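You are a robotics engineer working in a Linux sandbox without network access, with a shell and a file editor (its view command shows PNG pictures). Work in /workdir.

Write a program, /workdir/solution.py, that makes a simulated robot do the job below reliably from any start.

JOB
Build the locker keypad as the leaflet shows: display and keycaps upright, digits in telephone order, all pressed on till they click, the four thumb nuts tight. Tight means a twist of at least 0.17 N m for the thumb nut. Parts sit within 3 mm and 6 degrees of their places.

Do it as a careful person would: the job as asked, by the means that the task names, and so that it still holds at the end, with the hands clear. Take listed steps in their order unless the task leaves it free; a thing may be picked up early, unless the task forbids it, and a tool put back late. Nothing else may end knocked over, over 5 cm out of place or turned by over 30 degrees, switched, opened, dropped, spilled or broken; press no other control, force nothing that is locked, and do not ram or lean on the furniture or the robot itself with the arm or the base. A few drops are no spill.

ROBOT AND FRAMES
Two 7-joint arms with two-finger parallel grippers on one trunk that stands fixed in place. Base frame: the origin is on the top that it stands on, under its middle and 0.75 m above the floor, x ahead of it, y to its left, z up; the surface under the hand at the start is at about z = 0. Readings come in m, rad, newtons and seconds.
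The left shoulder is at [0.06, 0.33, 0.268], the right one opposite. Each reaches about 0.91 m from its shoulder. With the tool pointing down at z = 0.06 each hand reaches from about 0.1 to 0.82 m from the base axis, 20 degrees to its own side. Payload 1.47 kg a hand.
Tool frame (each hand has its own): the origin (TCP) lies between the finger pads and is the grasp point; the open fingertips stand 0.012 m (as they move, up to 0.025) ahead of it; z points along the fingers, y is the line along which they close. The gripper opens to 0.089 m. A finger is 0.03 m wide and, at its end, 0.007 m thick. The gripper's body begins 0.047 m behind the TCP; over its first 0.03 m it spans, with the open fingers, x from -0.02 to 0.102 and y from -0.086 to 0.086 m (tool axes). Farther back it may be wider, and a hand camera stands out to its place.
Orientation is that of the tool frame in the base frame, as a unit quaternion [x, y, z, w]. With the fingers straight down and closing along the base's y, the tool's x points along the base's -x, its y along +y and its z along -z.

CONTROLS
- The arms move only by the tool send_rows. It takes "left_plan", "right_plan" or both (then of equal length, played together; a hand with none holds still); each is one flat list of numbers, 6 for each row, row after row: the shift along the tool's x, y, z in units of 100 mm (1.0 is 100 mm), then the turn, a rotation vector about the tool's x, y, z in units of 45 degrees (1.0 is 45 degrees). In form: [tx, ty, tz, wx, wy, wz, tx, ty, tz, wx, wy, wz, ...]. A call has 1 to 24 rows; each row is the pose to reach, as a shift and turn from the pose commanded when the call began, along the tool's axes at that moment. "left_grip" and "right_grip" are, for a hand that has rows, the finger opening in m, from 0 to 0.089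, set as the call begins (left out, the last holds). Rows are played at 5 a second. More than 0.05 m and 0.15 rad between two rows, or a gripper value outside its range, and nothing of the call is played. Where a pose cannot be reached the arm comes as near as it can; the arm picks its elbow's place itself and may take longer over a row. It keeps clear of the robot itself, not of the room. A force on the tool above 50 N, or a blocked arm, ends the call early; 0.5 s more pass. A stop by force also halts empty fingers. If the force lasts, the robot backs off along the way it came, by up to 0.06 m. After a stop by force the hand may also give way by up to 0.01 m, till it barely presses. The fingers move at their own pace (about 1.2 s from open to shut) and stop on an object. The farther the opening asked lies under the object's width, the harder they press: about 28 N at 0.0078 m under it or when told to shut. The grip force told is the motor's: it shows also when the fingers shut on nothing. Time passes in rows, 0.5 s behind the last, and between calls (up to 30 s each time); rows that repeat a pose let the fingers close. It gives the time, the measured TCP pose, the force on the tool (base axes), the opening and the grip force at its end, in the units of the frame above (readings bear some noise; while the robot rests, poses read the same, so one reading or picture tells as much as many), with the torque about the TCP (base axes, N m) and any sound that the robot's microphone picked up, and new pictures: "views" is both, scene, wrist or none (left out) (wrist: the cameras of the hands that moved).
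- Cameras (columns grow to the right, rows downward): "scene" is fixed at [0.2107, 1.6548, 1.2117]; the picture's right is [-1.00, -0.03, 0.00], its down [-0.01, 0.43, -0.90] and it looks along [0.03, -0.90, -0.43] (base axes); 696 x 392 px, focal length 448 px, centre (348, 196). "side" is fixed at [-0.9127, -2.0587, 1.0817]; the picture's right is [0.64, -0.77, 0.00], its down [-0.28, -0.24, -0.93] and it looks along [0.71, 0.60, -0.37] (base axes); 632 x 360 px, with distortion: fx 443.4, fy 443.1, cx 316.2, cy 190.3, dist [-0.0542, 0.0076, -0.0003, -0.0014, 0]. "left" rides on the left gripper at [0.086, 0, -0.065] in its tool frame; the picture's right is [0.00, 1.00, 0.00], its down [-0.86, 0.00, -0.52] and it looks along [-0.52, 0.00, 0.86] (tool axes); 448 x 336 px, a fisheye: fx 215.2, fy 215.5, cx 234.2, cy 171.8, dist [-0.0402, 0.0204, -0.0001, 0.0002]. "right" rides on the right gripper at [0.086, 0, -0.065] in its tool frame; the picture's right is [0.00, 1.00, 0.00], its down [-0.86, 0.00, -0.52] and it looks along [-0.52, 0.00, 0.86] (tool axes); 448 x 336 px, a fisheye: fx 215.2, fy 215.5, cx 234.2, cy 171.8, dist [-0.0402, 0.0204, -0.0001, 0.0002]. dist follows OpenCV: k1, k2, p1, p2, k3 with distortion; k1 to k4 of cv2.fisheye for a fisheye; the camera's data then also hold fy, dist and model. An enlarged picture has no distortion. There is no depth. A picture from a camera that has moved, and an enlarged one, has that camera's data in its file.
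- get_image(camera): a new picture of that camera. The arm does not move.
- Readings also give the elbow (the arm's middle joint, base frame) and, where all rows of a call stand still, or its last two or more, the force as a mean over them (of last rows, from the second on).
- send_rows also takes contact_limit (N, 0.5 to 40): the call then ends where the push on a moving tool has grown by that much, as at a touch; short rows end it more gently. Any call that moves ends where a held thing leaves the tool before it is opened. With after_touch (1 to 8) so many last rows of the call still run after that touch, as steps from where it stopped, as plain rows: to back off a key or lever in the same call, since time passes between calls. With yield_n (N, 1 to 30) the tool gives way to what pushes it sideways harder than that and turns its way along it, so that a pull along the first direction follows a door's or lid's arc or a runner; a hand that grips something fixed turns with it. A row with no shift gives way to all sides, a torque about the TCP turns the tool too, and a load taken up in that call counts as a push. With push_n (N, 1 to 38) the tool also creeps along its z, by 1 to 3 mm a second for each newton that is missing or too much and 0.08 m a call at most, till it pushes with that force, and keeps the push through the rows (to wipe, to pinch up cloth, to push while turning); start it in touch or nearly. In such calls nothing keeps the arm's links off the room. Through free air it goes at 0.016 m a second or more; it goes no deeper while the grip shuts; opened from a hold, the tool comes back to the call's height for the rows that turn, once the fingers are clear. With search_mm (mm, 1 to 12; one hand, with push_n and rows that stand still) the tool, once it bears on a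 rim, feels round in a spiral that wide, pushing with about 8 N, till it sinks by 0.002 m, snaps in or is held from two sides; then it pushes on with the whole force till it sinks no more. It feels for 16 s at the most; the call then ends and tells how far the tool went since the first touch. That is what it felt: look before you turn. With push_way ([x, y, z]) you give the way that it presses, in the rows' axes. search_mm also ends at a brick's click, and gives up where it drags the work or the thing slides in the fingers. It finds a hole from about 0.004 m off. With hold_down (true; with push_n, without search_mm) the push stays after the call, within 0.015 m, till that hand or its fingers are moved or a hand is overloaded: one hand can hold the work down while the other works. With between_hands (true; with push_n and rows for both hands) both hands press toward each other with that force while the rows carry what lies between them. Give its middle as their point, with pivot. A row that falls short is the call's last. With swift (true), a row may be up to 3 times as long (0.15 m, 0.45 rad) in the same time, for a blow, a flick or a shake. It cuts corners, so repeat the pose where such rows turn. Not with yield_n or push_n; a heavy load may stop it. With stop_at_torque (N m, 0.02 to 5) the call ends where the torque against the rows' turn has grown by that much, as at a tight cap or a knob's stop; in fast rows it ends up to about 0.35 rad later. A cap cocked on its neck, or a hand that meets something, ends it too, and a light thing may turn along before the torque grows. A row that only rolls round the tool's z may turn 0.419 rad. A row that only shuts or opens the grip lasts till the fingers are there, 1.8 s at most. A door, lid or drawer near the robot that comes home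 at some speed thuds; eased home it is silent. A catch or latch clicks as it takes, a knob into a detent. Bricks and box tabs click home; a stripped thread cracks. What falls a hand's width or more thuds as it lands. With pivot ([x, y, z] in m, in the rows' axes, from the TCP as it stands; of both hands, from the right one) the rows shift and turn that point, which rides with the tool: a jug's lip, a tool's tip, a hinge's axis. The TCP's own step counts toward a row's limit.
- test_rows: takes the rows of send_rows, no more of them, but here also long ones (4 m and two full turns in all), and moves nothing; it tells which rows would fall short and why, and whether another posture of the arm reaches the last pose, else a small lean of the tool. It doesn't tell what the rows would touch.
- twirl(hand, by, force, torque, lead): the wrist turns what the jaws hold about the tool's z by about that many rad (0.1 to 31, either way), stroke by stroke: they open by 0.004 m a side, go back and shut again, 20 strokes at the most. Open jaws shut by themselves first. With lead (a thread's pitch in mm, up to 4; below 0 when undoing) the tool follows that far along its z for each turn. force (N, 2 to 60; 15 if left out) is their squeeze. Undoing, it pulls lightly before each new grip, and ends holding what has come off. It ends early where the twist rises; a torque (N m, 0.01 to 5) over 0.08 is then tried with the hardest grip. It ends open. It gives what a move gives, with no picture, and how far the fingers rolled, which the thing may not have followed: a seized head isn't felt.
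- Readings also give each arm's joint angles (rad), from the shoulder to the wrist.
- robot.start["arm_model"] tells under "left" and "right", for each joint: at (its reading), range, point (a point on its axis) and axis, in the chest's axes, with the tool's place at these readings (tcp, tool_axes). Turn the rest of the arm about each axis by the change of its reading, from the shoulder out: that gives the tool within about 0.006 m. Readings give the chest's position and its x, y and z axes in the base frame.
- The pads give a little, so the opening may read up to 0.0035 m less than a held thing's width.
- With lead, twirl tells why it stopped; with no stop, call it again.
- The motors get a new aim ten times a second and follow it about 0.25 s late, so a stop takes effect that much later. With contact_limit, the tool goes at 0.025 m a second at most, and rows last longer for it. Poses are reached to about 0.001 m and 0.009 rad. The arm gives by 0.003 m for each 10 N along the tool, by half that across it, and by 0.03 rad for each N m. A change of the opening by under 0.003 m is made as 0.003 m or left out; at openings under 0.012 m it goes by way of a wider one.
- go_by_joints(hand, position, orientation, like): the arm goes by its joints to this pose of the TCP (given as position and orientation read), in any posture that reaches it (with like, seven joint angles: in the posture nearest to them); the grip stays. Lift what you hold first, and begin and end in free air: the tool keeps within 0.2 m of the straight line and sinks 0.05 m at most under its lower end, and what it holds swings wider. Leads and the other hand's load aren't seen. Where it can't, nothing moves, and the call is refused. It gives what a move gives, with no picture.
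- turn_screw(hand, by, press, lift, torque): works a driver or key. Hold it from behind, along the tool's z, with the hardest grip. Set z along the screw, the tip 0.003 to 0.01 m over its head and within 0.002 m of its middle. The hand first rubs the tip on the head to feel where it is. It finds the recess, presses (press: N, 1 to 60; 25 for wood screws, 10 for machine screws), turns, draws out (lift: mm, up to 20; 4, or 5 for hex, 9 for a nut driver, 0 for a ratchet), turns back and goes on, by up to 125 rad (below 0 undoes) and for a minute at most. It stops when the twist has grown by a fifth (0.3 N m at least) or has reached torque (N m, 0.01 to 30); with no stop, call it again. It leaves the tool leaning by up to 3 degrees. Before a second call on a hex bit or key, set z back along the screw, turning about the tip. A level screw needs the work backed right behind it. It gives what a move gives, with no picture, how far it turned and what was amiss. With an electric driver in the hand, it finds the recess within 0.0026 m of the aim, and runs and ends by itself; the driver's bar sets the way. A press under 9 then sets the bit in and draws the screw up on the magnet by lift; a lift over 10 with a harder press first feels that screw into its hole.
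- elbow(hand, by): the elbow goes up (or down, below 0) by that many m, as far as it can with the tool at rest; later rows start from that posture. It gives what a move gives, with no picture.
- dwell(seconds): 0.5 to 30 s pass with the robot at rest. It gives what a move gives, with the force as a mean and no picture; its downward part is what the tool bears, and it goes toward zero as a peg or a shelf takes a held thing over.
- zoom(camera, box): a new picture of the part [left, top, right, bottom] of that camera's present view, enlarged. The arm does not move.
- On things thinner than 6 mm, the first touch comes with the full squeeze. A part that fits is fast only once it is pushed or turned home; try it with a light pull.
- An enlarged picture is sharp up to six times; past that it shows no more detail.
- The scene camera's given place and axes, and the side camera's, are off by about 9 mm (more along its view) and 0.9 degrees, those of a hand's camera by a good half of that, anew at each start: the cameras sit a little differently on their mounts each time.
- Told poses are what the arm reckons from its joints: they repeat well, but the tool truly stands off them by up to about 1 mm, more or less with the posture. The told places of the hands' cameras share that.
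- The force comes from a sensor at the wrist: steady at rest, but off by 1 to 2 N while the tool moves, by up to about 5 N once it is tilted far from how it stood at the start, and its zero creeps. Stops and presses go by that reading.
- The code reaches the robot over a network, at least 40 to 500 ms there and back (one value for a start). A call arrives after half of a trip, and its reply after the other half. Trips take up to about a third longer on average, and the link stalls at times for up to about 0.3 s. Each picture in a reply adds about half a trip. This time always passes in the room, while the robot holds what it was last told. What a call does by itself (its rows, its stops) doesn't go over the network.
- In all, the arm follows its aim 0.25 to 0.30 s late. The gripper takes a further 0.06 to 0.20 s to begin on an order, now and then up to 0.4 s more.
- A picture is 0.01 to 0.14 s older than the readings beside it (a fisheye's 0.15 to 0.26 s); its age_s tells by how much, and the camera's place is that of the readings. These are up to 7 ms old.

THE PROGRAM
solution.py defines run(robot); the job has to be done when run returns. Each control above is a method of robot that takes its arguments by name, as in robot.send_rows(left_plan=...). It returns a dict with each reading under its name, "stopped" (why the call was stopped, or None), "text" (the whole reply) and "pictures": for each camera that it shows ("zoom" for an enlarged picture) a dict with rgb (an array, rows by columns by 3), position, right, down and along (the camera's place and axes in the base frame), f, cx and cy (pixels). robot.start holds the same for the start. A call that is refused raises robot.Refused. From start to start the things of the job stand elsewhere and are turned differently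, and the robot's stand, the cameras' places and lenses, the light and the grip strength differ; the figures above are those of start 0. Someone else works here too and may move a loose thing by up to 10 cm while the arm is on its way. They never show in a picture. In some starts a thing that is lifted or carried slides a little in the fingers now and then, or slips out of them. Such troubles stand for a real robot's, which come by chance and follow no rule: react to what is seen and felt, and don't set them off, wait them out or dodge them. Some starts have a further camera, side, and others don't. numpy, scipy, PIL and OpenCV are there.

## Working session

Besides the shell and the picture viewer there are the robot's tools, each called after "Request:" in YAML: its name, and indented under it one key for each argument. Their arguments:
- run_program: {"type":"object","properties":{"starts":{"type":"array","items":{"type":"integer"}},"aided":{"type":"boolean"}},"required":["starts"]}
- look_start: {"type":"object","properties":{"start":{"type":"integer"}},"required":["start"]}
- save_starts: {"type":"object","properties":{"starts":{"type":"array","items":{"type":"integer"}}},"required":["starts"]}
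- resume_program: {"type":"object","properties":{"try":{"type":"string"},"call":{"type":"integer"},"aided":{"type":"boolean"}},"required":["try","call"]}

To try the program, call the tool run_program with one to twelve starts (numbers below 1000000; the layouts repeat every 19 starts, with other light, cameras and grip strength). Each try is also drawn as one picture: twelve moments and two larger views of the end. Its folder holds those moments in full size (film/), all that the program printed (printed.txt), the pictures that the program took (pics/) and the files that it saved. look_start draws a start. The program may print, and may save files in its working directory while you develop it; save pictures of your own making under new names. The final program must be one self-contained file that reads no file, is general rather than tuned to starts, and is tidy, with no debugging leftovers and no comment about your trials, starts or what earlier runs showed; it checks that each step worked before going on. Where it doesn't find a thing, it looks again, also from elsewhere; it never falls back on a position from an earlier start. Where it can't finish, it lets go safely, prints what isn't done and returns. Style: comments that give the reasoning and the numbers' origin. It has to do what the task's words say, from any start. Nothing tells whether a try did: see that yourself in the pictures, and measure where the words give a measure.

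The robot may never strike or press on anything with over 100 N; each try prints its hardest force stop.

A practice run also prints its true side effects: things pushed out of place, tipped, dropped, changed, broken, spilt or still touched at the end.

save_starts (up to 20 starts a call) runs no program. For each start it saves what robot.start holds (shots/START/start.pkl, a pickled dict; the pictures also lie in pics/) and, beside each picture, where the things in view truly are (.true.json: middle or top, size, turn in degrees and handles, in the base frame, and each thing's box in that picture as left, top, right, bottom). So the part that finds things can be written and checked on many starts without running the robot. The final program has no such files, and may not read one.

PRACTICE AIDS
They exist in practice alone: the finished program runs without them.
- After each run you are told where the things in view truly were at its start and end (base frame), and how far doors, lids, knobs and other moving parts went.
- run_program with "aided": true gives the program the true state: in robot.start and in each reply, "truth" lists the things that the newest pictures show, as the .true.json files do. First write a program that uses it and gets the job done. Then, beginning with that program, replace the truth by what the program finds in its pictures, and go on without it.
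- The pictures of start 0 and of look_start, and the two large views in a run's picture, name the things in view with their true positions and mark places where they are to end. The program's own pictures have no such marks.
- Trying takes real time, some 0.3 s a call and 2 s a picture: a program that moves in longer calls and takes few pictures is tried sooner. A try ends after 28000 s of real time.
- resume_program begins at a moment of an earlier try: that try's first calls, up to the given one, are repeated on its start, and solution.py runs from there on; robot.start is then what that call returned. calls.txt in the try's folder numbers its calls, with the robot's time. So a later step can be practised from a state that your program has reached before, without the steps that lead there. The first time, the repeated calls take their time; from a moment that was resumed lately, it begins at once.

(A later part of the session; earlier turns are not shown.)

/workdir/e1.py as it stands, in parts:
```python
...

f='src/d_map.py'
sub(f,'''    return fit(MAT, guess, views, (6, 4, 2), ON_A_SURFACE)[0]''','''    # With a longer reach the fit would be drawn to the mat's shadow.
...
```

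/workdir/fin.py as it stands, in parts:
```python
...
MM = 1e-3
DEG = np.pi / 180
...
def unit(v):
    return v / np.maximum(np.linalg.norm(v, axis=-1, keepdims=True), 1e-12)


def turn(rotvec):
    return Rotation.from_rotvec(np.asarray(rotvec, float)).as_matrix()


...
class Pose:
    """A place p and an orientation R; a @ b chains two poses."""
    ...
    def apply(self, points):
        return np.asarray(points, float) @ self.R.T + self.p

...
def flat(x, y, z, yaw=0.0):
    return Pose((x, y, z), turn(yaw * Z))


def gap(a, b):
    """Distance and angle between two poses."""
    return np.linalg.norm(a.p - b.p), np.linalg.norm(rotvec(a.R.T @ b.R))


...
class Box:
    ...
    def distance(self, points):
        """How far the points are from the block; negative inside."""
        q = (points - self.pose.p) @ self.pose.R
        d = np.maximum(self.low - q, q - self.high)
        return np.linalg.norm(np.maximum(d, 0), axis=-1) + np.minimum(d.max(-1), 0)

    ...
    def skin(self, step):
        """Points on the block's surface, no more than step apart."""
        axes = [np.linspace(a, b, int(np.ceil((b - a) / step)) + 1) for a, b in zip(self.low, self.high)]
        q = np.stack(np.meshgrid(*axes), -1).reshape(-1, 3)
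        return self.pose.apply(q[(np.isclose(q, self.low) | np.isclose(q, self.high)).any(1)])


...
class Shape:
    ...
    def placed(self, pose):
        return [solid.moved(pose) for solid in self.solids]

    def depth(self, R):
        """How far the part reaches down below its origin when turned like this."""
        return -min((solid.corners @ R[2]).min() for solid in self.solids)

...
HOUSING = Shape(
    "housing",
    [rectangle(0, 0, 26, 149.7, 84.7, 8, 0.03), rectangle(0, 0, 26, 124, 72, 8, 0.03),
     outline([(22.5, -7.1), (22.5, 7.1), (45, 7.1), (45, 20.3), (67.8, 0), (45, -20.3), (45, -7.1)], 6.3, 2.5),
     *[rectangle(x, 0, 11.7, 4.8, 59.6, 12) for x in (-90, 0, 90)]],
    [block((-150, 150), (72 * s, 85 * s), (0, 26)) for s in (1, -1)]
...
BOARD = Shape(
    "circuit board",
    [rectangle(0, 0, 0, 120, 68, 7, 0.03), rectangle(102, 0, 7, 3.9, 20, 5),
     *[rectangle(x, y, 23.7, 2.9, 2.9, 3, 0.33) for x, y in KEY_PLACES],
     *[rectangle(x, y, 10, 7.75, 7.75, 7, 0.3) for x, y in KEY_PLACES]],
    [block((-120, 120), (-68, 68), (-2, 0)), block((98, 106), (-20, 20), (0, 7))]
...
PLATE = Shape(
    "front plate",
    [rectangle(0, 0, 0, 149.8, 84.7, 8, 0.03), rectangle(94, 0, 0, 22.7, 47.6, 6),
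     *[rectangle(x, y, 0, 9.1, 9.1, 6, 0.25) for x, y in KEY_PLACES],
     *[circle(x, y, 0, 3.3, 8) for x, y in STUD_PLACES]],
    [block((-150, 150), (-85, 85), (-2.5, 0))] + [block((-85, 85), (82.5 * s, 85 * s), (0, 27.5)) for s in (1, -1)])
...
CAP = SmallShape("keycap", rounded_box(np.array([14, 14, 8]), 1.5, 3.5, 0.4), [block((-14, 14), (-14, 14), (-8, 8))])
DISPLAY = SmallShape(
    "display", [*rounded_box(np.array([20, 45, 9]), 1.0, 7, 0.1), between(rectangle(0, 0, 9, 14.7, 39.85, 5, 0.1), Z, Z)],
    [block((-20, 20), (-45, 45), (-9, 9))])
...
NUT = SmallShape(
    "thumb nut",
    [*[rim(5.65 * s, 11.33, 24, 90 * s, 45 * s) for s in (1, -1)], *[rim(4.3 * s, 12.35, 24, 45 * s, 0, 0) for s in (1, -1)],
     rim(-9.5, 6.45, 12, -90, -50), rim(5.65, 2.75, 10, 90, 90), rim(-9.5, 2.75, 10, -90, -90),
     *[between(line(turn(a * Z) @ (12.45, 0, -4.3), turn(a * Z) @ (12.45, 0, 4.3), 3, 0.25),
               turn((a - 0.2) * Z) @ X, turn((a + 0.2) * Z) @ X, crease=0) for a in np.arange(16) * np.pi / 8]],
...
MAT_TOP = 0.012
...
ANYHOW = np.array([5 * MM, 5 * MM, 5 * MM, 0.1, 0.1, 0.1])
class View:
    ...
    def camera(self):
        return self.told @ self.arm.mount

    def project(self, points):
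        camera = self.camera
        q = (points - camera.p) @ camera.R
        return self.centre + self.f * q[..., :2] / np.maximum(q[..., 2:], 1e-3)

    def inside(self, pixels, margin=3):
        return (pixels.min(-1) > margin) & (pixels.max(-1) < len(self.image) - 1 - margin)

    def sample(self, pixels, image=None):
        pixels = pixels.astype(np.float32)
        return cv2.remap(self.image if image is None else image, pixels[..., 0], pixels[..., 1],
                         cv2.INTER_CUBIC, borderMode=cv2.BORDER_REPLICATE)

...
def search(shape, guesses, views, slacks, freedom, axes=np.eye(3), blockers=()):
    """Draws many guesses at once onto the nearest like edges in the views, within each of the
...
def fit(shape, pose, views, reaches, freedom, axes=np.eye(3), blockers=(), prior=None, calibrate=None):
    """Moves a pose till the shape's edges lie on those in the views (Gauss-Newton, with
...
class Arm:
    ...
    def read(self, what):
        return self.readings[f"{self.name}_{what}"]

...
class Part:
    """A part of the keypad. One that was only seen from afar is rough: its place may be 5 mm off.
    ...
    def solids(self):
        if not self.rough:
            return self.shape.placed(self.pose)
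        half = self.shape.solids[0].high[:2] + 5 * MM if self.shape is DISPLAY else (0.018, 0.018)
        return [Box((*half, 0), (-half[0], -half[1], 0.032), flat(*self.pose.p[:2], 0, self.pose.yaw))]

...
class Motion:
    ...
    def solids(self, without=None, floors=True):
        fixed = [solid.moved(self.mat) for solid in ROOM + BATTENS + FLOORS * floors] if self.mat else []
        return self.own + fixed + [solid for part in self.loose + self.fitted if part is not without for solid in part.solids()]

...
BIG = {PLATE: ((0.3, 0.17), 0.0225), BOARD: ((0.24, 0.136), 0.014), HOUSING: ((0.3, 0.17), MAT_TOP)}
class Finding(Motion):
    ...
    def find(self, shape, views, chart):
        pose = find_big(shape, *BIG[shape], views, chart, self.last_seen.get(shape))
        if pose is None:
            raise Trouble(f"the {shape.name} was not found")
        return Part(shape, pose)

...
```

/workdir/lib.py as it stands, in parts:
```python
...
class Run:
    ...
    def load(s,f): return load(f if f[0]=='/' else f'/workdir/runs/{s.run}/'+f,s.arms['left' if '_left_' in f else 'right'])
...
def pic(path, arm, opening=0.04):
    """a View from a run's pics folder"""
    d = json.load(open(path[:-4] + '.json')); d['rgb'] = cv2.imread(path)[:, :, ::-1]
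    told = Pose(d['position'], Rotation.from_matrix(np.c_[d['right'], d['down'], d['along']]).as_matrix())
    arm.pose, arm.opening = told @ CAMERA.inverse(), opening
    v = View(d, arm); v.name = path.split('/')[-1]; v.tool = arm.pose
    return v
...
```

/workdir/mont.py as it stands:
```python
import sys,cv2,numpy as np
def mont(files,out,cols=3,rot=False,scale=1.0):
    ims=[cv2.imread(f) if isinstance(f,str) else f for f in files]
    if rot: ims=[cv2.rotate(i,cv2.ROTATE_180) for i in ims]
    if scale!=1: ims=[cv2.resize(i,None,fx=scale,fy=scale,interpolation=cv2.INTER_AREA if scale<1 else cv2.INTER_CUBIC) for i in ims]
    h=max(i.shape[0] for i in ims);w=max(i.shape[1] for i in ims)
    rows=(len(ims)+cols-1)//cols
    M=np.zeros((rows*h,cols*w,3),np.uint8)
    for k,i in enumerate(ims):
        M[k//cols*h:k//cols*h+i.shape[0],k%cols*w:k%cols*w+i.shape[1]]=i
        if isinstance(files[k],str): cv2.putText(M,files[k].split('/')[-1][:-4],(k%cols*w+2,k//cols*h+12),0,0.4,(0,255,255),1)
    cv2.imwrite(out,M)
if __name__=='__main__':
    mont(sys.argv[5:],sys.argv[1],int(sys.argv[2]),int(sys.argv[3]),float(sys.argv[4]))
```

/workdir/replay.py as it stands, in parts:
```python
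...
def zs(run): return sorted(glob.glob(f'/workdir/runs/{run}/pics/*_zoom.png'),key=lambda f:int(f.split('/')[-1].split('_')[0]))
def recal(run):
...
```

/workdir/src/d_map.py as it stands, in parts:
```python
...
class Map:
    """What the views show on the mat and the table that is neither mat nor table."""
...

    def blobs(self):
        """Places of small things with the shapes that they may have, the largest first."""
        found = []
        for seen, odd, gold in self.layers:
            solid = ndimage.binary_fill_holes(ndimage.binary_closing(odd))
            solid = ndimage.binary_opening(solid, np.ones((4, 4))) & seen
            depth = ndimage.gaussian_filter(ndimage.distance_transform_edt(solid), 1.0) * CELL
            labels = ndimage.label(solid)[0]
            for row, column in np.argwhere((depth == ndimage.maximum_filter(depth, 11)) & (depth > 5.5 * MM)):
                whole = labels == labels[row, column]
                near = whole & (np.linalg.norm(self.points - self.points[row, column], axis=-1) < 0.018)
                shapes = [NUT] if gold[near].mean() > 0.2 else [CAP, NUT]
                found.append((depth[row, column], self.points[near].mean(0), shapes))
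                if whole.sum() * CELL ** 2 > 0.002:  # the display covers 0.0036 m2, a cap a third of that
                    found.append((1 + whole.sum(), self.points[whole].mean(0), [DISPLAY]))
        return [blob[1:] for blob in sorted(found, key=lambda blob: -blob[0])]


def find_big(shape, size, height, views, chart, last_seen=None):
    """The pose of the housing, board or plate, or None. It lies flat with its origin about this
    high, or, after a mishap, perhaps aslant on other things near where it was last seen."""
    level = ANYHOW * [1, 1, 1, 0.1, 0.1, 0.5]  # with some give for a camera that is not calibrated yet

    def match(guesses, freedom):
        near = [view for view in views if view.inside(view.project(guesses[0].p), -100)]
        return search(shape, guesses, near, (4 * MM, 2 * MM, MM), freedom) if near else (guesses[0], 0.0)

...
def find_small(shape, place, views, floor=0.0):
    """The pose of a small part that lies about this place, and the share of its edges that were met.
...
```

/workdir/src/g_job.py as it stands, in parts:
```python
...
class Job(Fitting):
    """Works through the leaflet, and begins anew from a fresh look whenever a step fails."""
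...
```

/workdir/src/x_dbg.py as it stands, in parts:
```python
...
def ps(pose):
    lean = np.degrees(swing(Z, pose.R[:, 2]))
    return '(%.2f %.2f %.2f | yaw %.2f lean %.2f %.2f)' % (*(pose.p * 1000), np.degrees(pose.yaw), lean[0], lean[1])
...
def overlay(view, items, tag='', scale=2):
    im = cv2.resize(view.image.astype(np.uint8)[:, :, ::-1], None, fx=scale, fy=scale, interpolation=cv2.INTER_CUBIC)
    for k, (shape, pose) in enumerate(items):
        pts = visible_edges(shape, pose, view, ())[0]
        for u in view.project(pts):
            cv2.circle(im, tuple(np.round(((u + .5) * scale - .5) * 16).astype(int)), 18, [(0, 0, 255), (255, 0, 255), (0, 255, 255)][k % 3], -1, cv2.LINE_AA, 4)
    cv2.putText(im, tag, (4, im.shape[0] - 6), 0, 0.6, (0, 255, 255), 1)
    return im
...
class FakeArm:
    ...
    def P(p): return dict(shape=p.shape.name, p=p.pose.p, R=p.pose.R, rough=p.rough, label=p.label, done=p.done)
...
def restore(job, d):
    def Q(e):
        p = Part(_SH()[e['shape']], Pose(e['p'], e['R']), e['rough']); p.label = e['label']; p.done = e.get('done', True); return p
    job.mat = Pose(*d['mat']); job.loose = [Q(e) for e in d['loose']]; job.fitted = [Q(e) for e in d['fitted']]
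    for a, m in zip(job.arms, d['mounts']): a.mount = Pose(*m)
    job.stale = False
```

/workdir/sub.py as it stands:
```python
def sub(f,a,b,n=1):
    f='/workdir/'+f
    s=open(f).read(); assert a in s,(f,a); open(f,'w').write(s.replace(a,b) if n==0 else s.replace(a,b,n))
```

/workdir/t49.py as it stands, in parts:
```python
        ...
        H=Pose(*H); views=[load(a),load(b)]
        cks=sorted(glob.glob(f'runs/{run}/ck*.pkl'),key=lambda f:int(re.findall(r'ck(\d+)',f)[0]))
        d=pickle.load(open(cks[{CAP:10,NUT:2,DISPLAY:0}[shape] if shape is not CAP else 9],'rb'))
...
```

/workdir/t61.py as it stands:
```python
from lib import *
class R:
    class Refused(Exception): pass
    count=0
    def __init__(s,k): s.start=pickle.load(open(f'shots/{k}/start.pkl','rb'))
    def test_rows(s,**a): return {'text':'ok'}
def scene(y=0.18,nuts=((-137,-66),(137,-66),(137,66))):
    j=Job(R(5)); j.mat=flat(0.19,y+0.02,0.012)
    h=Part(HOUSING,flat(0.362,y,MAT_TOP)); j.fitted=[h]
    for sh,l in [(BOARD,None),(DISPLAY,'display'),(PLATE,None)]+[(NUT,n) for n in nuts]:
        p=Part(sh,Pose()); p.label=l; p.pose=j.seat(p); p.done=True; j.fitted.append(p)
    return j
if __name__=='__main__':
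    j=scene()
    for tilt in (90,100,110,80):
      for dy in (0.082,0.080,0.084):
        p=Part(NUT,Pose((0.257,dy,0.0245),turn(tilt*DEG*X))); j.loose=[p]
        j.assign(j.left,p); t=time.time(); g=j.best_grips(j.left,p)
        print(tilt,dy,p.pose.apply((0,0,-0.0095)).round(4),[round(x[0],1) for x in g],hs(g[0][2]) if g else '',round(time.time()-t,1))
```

```bash
cd /workdir; A=runs/039_start96; B=runs/039_start99; C=runs/039_start102; python3 mont.py m.png 4 0 0.8 $A/o060_examine.jpg $A/o061_examine.jpg $A/o062_last.jpg $A/o167_examine.jpg $A/o168_examine.jpg $A/o169_last.jpg $B/o119_missed.jpg $B/o120_missed.jpg $B/o121_missed.jpg $(ls $C/o*search.jpg | tail -4 | head -3)
```

```text
(no output)
```

View /workdir/m.png

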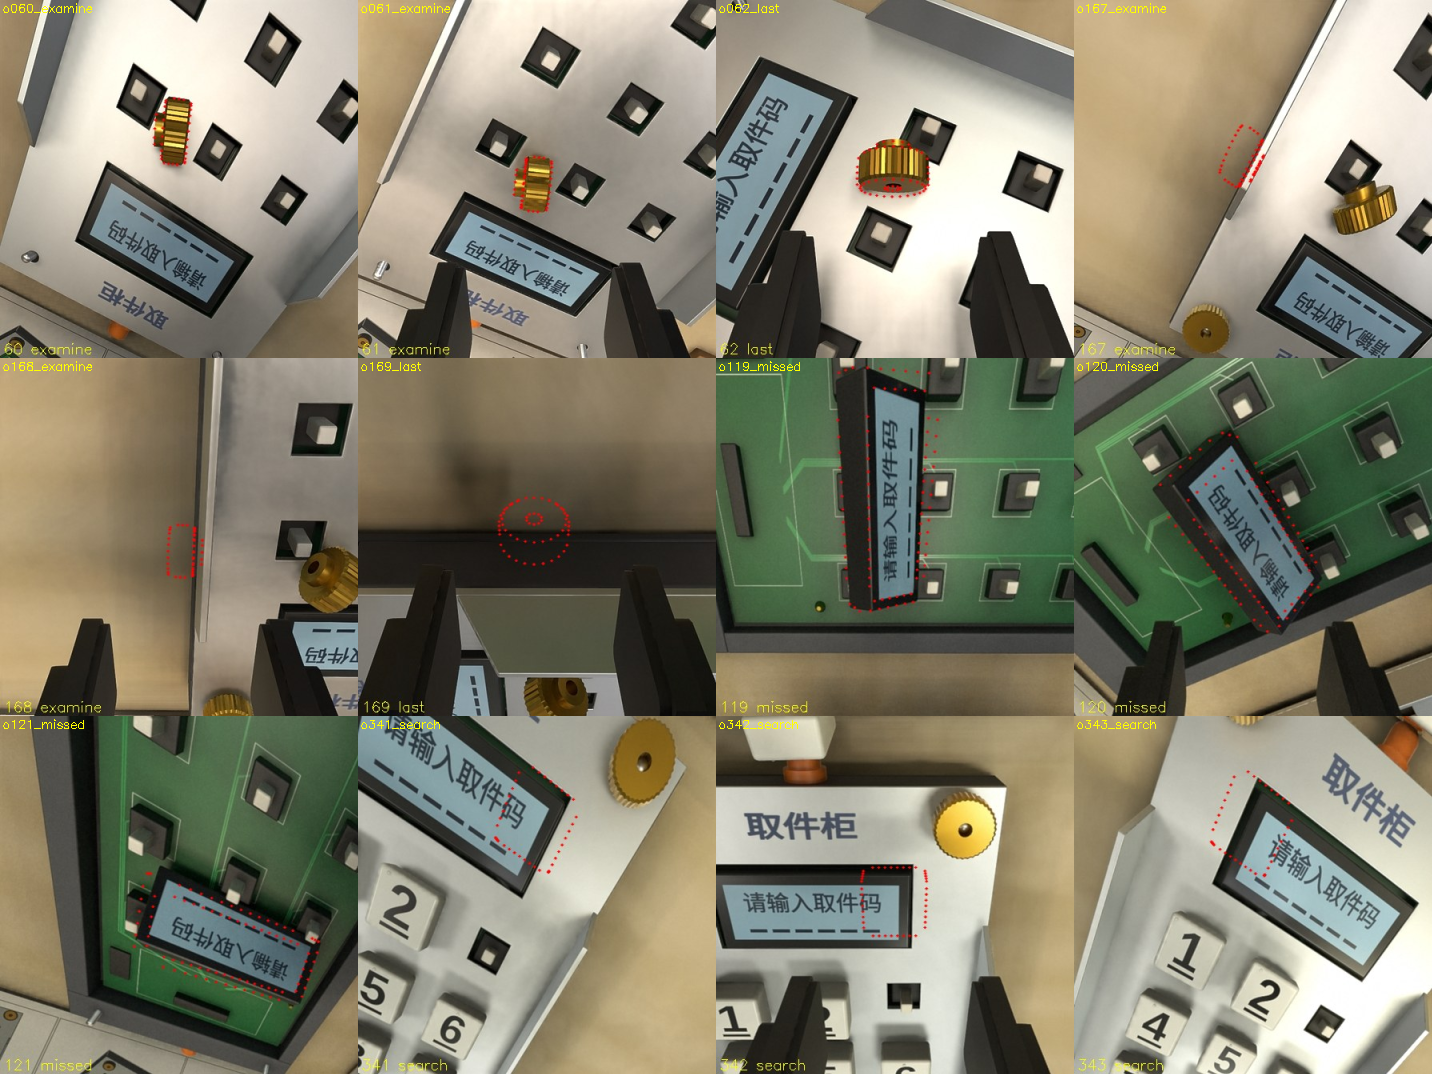

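```bash
cd /workdir && cat > t63.py <<'EOF'
from replay import *
ims=[]
for run,truth in (('040_start116',(0.524,0.542)),('041_start128',(0.385,0.432))):
    j,L,Rr=recal(run); Z_=zs(run)
    right=[pic(z,Rr) for z in Z_[4:8]]; left=[pic(z,L) for z in Z_[8:12]]; views=left+right
    chart=j.chart(views,[]); j.fitted=[j.find(HOUSING,views,chart)]
    j.loose=[j.find(s,views,j.chart(views,j.fitted)) for s in (BOARD,PLATE)]
    ch=j.chart(views,j.loose+j.fitted)
    for place,shapes in ch.blobs():
        if np.linalg.norm(place[:2]-truth)>0.08: continue
        near=[v for v in views if v.inside(v.project(place),15)]
        free=all(s.distance(place)>3*MM for p in j.loose for s in p.solids())
        res=[(*find_small(s,place,near),s) for s in shapes]
        print(run,place*1000,len(near),free,[(s.name,round(sh,2),ps(p)) for p,sh,s in res])
        for p,sh,s in res:
            if s is DISPLAY: ims+=[overlay(v,[(s,p)],'%.2f'%sh,1) for v in near[:2]]
    ims.append(cv2.resize(np.uint8(np.dstack([ch.odd*255]*3))[::-1,::-1][:,:300],(448,448)))
mont(ims,'m.png',3,scale=0.9)
EOF
python3 t63.py 2>&1 | grep -v "find big\|way up"
```

```text
040_start116 [506.8  517.6   14.05] 1 True [('keycap', np.float64(0.55), '(501.57 518.50 26.54 | yaw 129.33 lean -14.31 -27.10)'), ('thumb nut', np.float64(0.35), '(513.55 518.73 -3.91 | yaw 133.83 lean -75.63 -69.92)')]
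041_start128 [380.19 409.83  14.03] 2 True [('keycap', np.float64(0.74), '(380.15 412.08 70.73 | yaw 81.78 lean -1.47 -0.92)'), ('thumb nut', np.float64(0.47), '(389.02 414.16 -8.69 | yaw 149.22 lean -13.75 -92.45)')]
041_start128 [380.19 409.83  14.03] 2 True [('keycap', np.float64(0.74), '(380.15 412.08 70.73 | yaw 81.78 lean -1.47 -0.92)'), ('thumb nut', np.float64(0.47), '(389.02 414.16 -8.69 | yaw 149.22 lean -13.75 -92.45)')]
```

View /workdir/m.png

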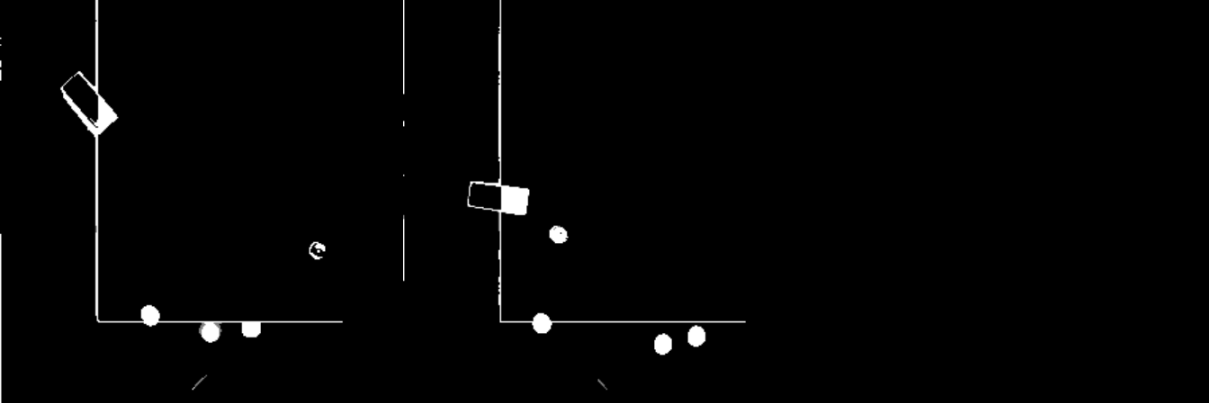

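```bash
cd /workdir && cat > t64.py <<'EOF'
from replay import *
ims=[]
for run,truth in (('040_start116',(0.524,0.542)),('041_start128',(0.385,0.432))):
    j,L,Rr=recal(run); Z_=zs(run)
    left=[pic(z,L) for z in Z_[8:12]]
    ch=j.chart(left,[])
    r,c=np.unravel_index(np.linalg.norm(ch.points[...,:2]-truth,axis=-1).argmin(),ch.points.shape[:2])
    for v,(seen,odd,gold) in list(zip(left,ch.layers))[:2]:
        im=np.uint8(np.dstack([odd*255,odd*255,np.maximum(odd*255,~seen*120)]))
        im=cv2.copyMakeBorder(im,40,40,40,40,0)[r:r+80,c:c+80][::-1,::-1]
        top=v.sample(v.project(ch.points)).clip(0,255).astype(np.uint8)[...,::-1]
        top=cv2.copyMakeBorder(top,40,40,40,40,0)[r:r+80,c:c+80][::-1,::-1]
        ims+=[cv2.resize(x,(320,320),interpolation=cv2.INTER_NEAREST) for x in (top,im)]
mont(ims,'m.png',4)
EOF
python3 t64.py 2>&1 | grep -v "find big\|way up"
```

```text
(no output)
```

View /workdir/m.png

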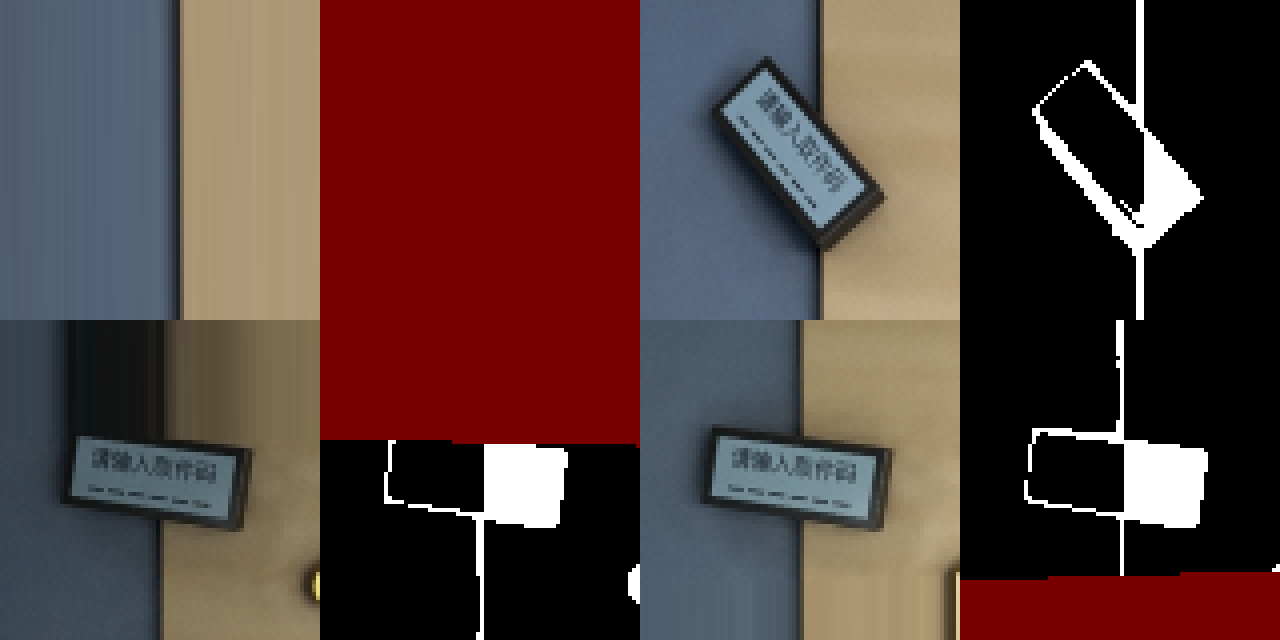

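```bash
cd /workdir && cat > t65.py <<'EOF'
from replay import *
import lib
part=int(sys.argv[1])
old=Map.blobs
import inspect as _i
src=open('src/d_map.py').read()
a=src.index('    def blobs(self):'); b=src.index('def find_big')
import textwrap
def variant(line):
    code=textwrap.dedent(src[a:b]).replace("ndimage.binary_fill_holes(ndimage.binary_closing(odd))",line)
    ns=dict(lib.__dict__); exec(code,ns); return ns['blobs']
V={'old':old,'d1':variant("ndimage.binary_erosion(ndimage.binary_fill_holes(ndimage.binary_dilation(odd)))"),
   'd2':variant("ndimage.binary_erosion(ndimage.binary_fill_holes(ndimage.binary_dilation(odd,iterations=2)),iterations=2)")}
for d in sorted(glob.glob('runs/04[01]_start*'))[part::2]:
    run=d.split('/')[-1]
    j,L,Rr=recal(run); Z_=zs(run)
    right=[pic(z,Rr) for z in Z_[4:8]]; left=[pic(z,L) for z in Z_[8:12]]; views=left+right
    chart=j.chart(views,[]); j.fitted=[j.find(HOUSING,views,chart)]
    big=[j.find(s,views,j.chart(views,j.fitted)) for s in (BOARD,PLATE)]
    ch=j.chart(views,big+j.fitted); out=[]; cache={}
    for name,f in V.items():
        j.loose=list(big); shares=[]
        for place,shapes in f(ch):
            near=[v for v in views if v.inside(v.project(place),15)]
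            if near and all(s.distance(place)>3*MM for p in j.loose for s in p.solids()):
                key=(tuple(place.round(4)),len(shapes),shapes[0].name)
                if key not in cache: cache[key]=max(((*find_small(s,place,near),s) for s in shapes),key=lambda f:f[1])
                pose,share,shape=cache[key]
                if shape is DISPLAY: shares.append(round(float(share),2))
                if share>(0.5 if shape is DISPLAY else .3): j.loose.append(Part(shape,flat(*(pose.p if shape is DISPLAY else place)[:2],0.016,pose.yaw),True))
        out.append('%s %s %s'%(name,[sum(p.shape is s for p in j.loose) for s in (DISPLAY,NUT,CAP)],shares))
    print(run,' | '.join(out),flush=True)
EOF
(OMP_NUM_THREADS=1 python3 t65.py 0 > o0.txt 2>&1 & OMP_NUM_THREADS=1 python3 t65.py 1 > o1.txt 2>&1; wait); cat o0.txt o1.txt | grep -v "find big" | sort
```

```text
Still running in the background as job /tmp/bash_jobs.1000/6aaa17c963bf (pid 12556).
```

```bash
cat /tmp/bash_jobs.1000/6aaa17c963bf/stdout | cut -c1-200
```

```text
040_start114 old [1, 4, 12] [0.85] | d1 [1, 4, 12] [0.85] | d2 [1, 4, 12] [0.85]
040_start115 old [1, 4, 12] [0.79] | d1 [1, 4, 12] [0.79] | d2 [1, 4, 12] [0.79]
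040_start116 old [0, 3, 13] [] | d1 [1, 4, 12] [0.8] | d2 [1, 4, 12] [0.8]
040_start117 old [1, 4, 12] [0.85] | d1 [1, 4, 12] [0.85] | d2 [1, 4, 12] [0.86]
040_start118 old [1, 4, 12] [0.81] | d1 [1, 4, 12] [0.81] | d2 [1, 4, 12] [0.81]
040_start119 old [1, 4, 12] [0.73] | d1 [1, 4, 12] [0.73] | d2 [1, 4, 12] [0.73]
040_start120 old [1, 4, 12] [0.85] | d1 [1, 4, 12] [0.85] | d2 [1, 4, 12] [0.85]
040_start121 old [1, 4, 12] [0.79] | d1 [1, 4, 12] [0.79] | d2 [1, 4, 12] [0.8]
040_start123 old [1, 4, 12] [0.73] | d1 [1, 4, 12] [0.73] | d2 [1, 4, 12] [0.73]
040_start124 old [1, 4, 12] [0.71] | d1 [1, 4, 12] [0.71] | d2 [1, 4, 12] [0.71]
040_start127 old [1, 5, 12] [0.35, 0.35, 0.88] | d1 [1, 5, 12] [0.34, 0.34, 0.88] | d2 [1, 5, 11] [0.37, 0.37, 0.86]
040_start132 old [1, 4, 12] [0.78] | d1 [1, 4, 12] [0.78] | d2 [1, 4, 12] [0.78]
041_start122 old [1, 4, 12] [0.81] | d1 [1, 4, 12] [0.81] | d2 [1, 4, 12] [0.81]
041_start125 old [1, 4, 12] [0.75] | d1 [1, 4, 12] [0.75] | d2 [1, 4, 12] [0.75]
041_start126 old [1, 4, 12] [0.88] | d1 [1, 4, 12] [0.88] | d2 [1, 4, 12] [0.88]
041_start128 old [0, 4, 13] [] | d1 [1, 4, 12] [0.81] | d2 [1, 4, 12] [0.81]
041_start129 old [1, 4, 12] [0.78] | d1 [1, 4, 12] [0.78] | d2 [1, 4, 12] [0.78]
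041_start130 old [1, 4, 12] [0.69] | d1 [1, 4, 12] [0.69] | d2 [1, 4, 12] [0.69]
041_start131 old [1, 4, 12] [0.87] | d1 [1, 4, 12] [0.87] | d2 [1, 4, 12] [0.87]
041_start136 old [1, 4, 12] [0.8] | d1 [1, 4, 12] [0.8] | d2 [1, 4, 12] [0.81]
041_start139 old [1, 4, 12] [0.85] | d1 [1, 4, 12] [0.85] | d2 [1, 4, 12] [0.84]
041_start142 old [1, 4, 12] [0.86] | d1 [1, 4, 12] [0.86] | d2 [1, 4, 12] [0.87]
041_start146 old [1, 4, 12] [0.77] | d1 [1, 4, 12] [0.77] | d2 [1, 4, 12] [0.77]
041_start151 old [1, 4, 12] [0.87] | d1 [1, 4, 12] [0.86] | d2 [1, 4, 12] [0.87]
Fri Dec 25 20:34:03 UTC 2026
```

```bash
cd /workdir && python3 - <<'EOF'
from sub import sub
sub('src/d_map.py','''            solid = ndimage.binary_fill_holes(ndimage.binary_closing(odd))
''','''            # On the table, whose hue its screen has, the display shows only as a thin and broken frame.
            solid = ndimage.binary_erosion(ndimage.binary_fill_holes(ndimage.binary_dilation(odd)))
''')
EOF
cat > t66.py <<'EOF'
from lib import *
def rnd(shape,place,views,n,sig=4):
    rng=np.random.default_rng(0)
    if shape is DISPLAY:
        Rs=turn(rng.normal(size=(n,3))*[.4,.4,0])@turn(rng.uniform(0,np.pi,(n,1))*Z)
    else: Rs=Rotation.random(n,random_state=0).as_matrix()
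    g=[Pose(place+rng.normal(size=3)*sig*MM,R) for R in Rs]
    pose,share=search(shape,g,views,np.array([5,3,2,1,.5])*MM,2*ANYHOW)
    p,s2=fit(shape,pose,views,(3,2),ANYHOW*.5)
    return p,share,s2
ims=[]
for run,fs,shape,place in (('039_start96',(167,168),NUT,(0.418,0.15,0.052)),('039_start99',(119,120),DISPLAY,(0.385,0.188,0.05)),('039_start96',(60,61),NUT,(0.406,0.157,0.053))):
    views=[load(glob.glob(f'runs/{run}/v{k:03d}_*')[0]) for k in fs]
    for n in (200,1000,3000):
        t=time.time(); p,s,s2=rnd(shape,np.array(place),views,n); print(run,n,ps(p),round(s,2),round(s2,2),round(time.time()-t,1))
    ims+=[overlay(v,[(shape,p)],'',1) for v in views]
mont(ims,'m.png',3,scale=0.9)
EOF
python3 t66.py
```

```text
039_start96 200 (411.62 146.84 53.49 | yaw 84.08 lean -72.74 51.99) 0.56 0.9 0.8
039_start96 1000 (411.62 146.85 53.49 | yaw 84.50 lean -72.72 51.85) 0.64 0.91 0.7
039_start96 3000 (411.62 146.85 53.49 | yaw 84.50 lean -72.72 51.85) 0.64 0.91 2.1
039_start99 200 (384.88 192.36 49.23 | yaw -177.74 lean -1.71 -27.17) 0.47 0.65 0.7
039_start99 1000 (386.05 188.75 45.99 | yaw -178.29 lean 1.63 -46.96) 0.82 1.0 1.0
039_start99 3000 (386.05 188.75 45.99 | yaw 1.71 lean 1.63 -46.96) 0.82 1.0 2.3
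039_start96 200 (406.38 157.62 52.50 | yaw 147.94 lean -80.84 -36.02) 0.62 0.99 0.6
039_start96 1000 (406.27 157.56 52.75 | yaw -56.15 lean -80.96 -35.99) 0.64 0.96 0.7
039_start96 3000 (406.28 157.57 52.72 | yaw 123.73 lean -80.88 -36.05) 0.65 0.96 2.1
```

View /workdir/m.png

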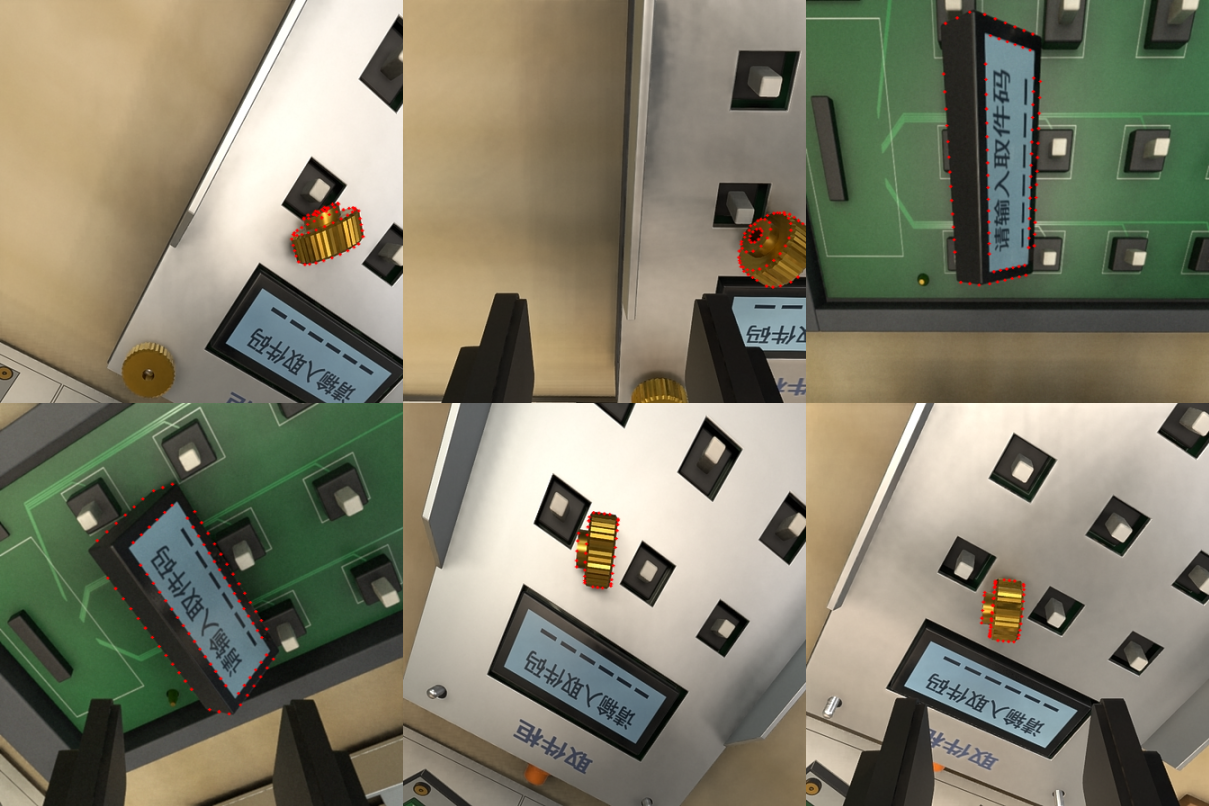

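```bash
cd /workdir && for d in runs/03[6789]_*; do n=$(ls $d | grep -c "^v.*search"); [ $n -gt 0 ] && echo "$d $n $(grep -E 'DROP' $d/log.txt | sed -E 's/ \| yaw.*//' | tr '\n' ' ')"; done; cat > t67.py <<'EOF'
from lib import *
from t61 import R
import re
def find_fallen(shape, place, views, n=400):
    rng=np.random.default_rng(0)
    if shape is DISPLAY: Rs=turn(rng.normal(size=(n,3))*[.45,.45,0])@turn(rng.uniform(0,np.pi,(n,1))*Z)
    else: Rs=Rotation.random(n,random_state=0).as_matrix()
    g=[Pose(place+s,R) for R,s in zip(Rs,rng.normal(size=(n,3))*[4*MM,4*MM,6*MM])]
    return search(shape,g,views,np.array([5,3,2,1,.5])*MM,2*ANYHOW)
def state(run,k):
    """job as at picture k"""
    j=Job(R(5)); mt=os.path.getmtime(glob.glob(f'runs/{run}/v{k:03d}_*')[0])
    cks=[f for f in sorted(glob.glob(f'runs/{run}/ck*.pkl'),key=lambda f:int(re.findall(r'ck(\d+)',f)[0])) if os.path.getmtime(f)<=mt]
    restore(j,pickle.load(open(cks[-1],'rb'))); return j
def patch(run,k,shape):
    j=state(run,k); views=[load(glob.glob(f'runs/{run}/v{i:03d}_*')[0]) for i in (k,k+1)]
    parts=j.fitted+[p for p in j.loose if p.shape in BIG]
    solids=[s for p in parts for s in p.solids()]
    tops=np.vstack([s.skin(4*MM) for s in solids])
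    # the patch's middle: where the views' axes come nearest
    A=0;b=0
    for v in views:
        d=unit(v.camera.R@np.r_[(np.array([223.5,223.5])-v.centre)/v.f,1]); P=np.eye(3)-np.outer(d,d); A=A+P; b=b+P@v.camera.p
    mid=np.linalg.solve(A,b); mid=flat(*mid[:2],0,j.fitted[0].pose.yaw); out=[]
    for x,y in itertools.product(np.linspace(-.048,.048,7),np.linspace(-.048,.048,7)):
        place=mid.apply((x,y,0)); place[2]=tops[np.linalg.norm((tops-place)[:,:2],axis=1)<0.012,2].max(initial=MAT_TOP)+5*MM
        pose,s1=find_fallen(shape,place,views)
        pose,s2=fit(shape,pose,views,(3,2),ANYHOW*.5,blockers=solids)
        touch=min(min(s.distance(tops).min() for s in shape.placed(pose)),pose.p[2]-shape.depth(pose.R)-MAT_TOP)
        twin=min([gap(pose,o.pose)[0] for o in j.fitted+j.loose if o.shape is shape]+[1])
        ins=all(v.inside(v.project(pose.p),30) for v in views)
        if abs(touch)<3.5*MM and twin>8*MM and ins and all(np.linalg.norm(pose.p-o[2].p)>5*MM or s1+s2>o[0]+o[1] for o in out): out.append((s1,s2,pose,touch))
    out.sort(key=lambda o:-o[0]-o[1]); res=[]
    for o in out:
        if all(np.linalg.norm(o[2].p-r[2].p)>12*MM for r in res): res.append(o)
    return res[:2],views
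if __name__=='__main__':
    for run,shape,ks in eval(sys.argv[1]):
        fs=sorted(int(f.split('/')[-1][1:4]) for f in glob.glob(f'runs/{run}/v*_search.pkl'))[::2]
        for k in fs[ks]:
            t=time.time(); res,views=patch(run,k,shape)
            print(run[-7:],k,shape.name[:4],' | '.join('%.2f %.2f (%.0f %.0f %.0f t%.0f)'%(o[0],o[1],*o[2].p*1000,o[2].tilt/DEG) for o in res),'%.0fs'%(time.time()-t),flush=True)
EOF
export OMP_NUM_THREADS=1; (python3 t67.py "[('039_start96',NUT,slice(0,12)),('039_start102',NUT,slice(0,6))]" > o0.txt 2>&1 & python3 t67.py "[('039_start99',DISPLAY,slice(0,12)),('039_start102',CAP,slice(6,18))]" > o1.txt 2>&1; wait); cat o0.txt o1.txt
```

```text
runs/037_start63 16 [170 370 801] DROP d (435.39 -141.07 85.01 
runs/037_start64 8 [112 208 537] DROP D (285.78 267.79 84.55 [267 523 1149] DROP n (463.17 28.98 99.14 [558 1156 2349] DROP c (436.34 -88.92 99.84 
runs/037_start67 8 [145 240 637] DROP D (382.10 177.84 85.60 [313 549 1239] DROP n (361.90 -48.09 101.49 [554 1032 2260] DROP c (413.14 -63.61 101.30 
runs/037_start74 24 [110 211 531] DROP d (463.95 130.10 84.62 
runs/038_start76 4 
runs/038_start81 48 [170 314 626] DROP n (472.23 122.66 99.78 [1107 2536 4675] DROP c (374.79 103.64 100.94 
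runs/038_start86 32 [192 283 579] DROP n (452.94 -31.85 99.72 
runs/038_start89 20 [215 334 669] DROP n (402.05 -2.37 99.85 [740 1447 2594] DROP c (261.93 12.65 99.54 
runs/038_start94 20 [139 228 496] DROP p (365.69 283.55 92.03 [633 1271 2306] DROP c (361.36 138.55 100.74 
runs/039_start102 96 [175 296 481] DROP n (378.64 -49.95 100.32 [604 1298 2328] DROP c (478.96 -13.26 102.26 
runs/039_start96 96 [170 239 419] DROP n (449.81 164.41 99.84 
runs/039_start99 144 [112 166 307] DROP d (401.73 196.74 85.07 
start96 48 thum 0.36 0.59 (303 102 73 t107) | 0.30 0.60 (219 181 30 t99) 18s
start96 50 thum 0.31 0.46 (270 257 71 t86) | 0.32 0.43 (298 256 62 t97) 16s
start96 52 thum 0.25 0.62 (395 153 50 t128) | 0.34 0.53 (356 108 79 t60) 19s
start96 54 thum 0.33 0.49 (348 250 76 t52) | 0.32 0.45 (319 253 73 t52) 17s
start96 56 thum 0.52 0.73 (458 192 55 t63) | 0.42 0.68 (458 177 54 t63) 16s
start96 58 thum 0.62 0.89 (406 157 52 t90) | 0.43 0.69 (460 174 54 t68) 17s
start96 71 thum 0.36 0.60 (301 103 74 t106) | 0.33 0.47 (287 100 75 t90) 17s
start96 73 thum 0.33 0.55 (294 255 62 t123) | 0.29 0.34 (266 258 51 t86) 16s
start96 75 thum 0.65 0.89 (412 147 54 t88) | 0.50 1.00 (407 90 29 t74) 16s
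start96 77 thum 0.32 0.52 (374 250 74 t52) | 0.31 0.53 (347 251 74 t52) 17s
start96 79 thum 0.52 0.91 (412 146 53 t90) | 0.47 0.74 (464 173 50 t89) 17s
start96 81 thum 0.43 0.72 (459 188 55 t112) | 0.41 0.62 (460 206 53 t112) 18s
tart102 48 thum 0.43 0.66 (222 -78 58 t75) | 0.44 0.62 (306 -63 56 t103) 17s
tart102 50 thum 0.43 1.00 (213 -26 27 t75) | 0.45 0.70 (305 -15 58 t103) 17s
tart102 52 thum 0.69 0.94 (379 -51 50 t0) | 0.40 0.60 (437 -27 53 t95) 17s
tart102 54 thum 0.38 0.56 (377 57 63 t116) | 0.39 0.51 (436 8 53 t95) 17s
tart102 56 thum 0.64 0.96 (379 -51 50 t0) | 0.47 0.65 (462 -61 58 t88) 16s
tart102 58 thum 0.34 0.44 (451 -22 51 t120) | 0.33 0.45 (405 54 74 t107) 17s
start99 31 disp 0.37 0.58 (263 185 58 t1) | 0.33 0.52 (287 148 55 t62) 19s
start99 33 disp 0.34 0.44 (273 178 72 t47) 18s
start99 35 disp 0.42 0.67 (304 96 49 t24) | 0.41 0.62 (318 96 49 t24) 20s
start99 37 disp 0.47 0.67 (374 191 55 t7) | 0.40 0.66 (305 186 68 t70) 20s
start99 39 disp  18s
start99 41 disp 0.59 0.76 (385 204 46 t47) | 0.40 0.54 (459 168 46 t30) 19s
start99 43 disp 0.23 0.56 (293 330 69 t36) | 0.26 0.48 (257 319 40 t83) 18s
start99 45 disp  18s
start99 47 disp 0.21 0.32 (381 423 43 t52) 19s
start99 49 disp  20s
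start99 51 disp 0.32 0.51 (476 350 30 t1) | 0.23 0.50 (437 375 32 t6) 19s
start99 53 disp 0.42 0.70 (431 483 90 t78) | 0.26 0.53 (475 478 29 t1) 18s
tart102 138 keyc 0.44 0.54 (200 -57 34 t74) | 0.39 0.51 (207 -58 61 t75) 13s
tart102 140 keyc 0.46 0.54 (224 17 65 t75) | 0.35 0.43 (293 -22 67 t78) 14s
tart102 142 keyc 0.31 0.54 (367 -88 74 t119) | 0.31 0.50 (339 -92 67 t66) 14s
tart102 144 keyc 0.38 0.48 (416 76 77 t94) | 0.35 0.48 (418 80 29 t121) 13s
tart102 146 keyc 0.44 0.47 (458 -38 54 t24) | 0.38 0.43 (383 -63 58 t37) 13s
tart102 148 keyc 0.50 0.64 (458 13 56 t159) | 0.43 0.46 (490 -10 50 t156) 14s
tart102 230 keyc 0.46 0.62 (287 -45 60 t82) | 0.33 0.60 (244 -73 59 t81) 11s
tart102 232 keyc 0.41 0.61 (288 12 60 t78) | 0.41 0.56 (288 23 54 t96) 7s
tart102 234 keyc 0.39 0.56 (331 -67 65 t97) | 0.43 0.51 (404 0 71 t86) 6s
tart102 236 keyc 0.36 0.54 (331 20 66 t97) | 0.33 0.54 (390 -6 73 t93) 6s
tart102 238 keyc 0.44 0.75 (404 -24 76 t65) | 0.42 0.66 (424 -25 76 t87) 5s
tart102 240 keyc 0.52 0.71 (451 5 57 t64) | 0.30 0.60 (388 51 60 t1) 5s
```

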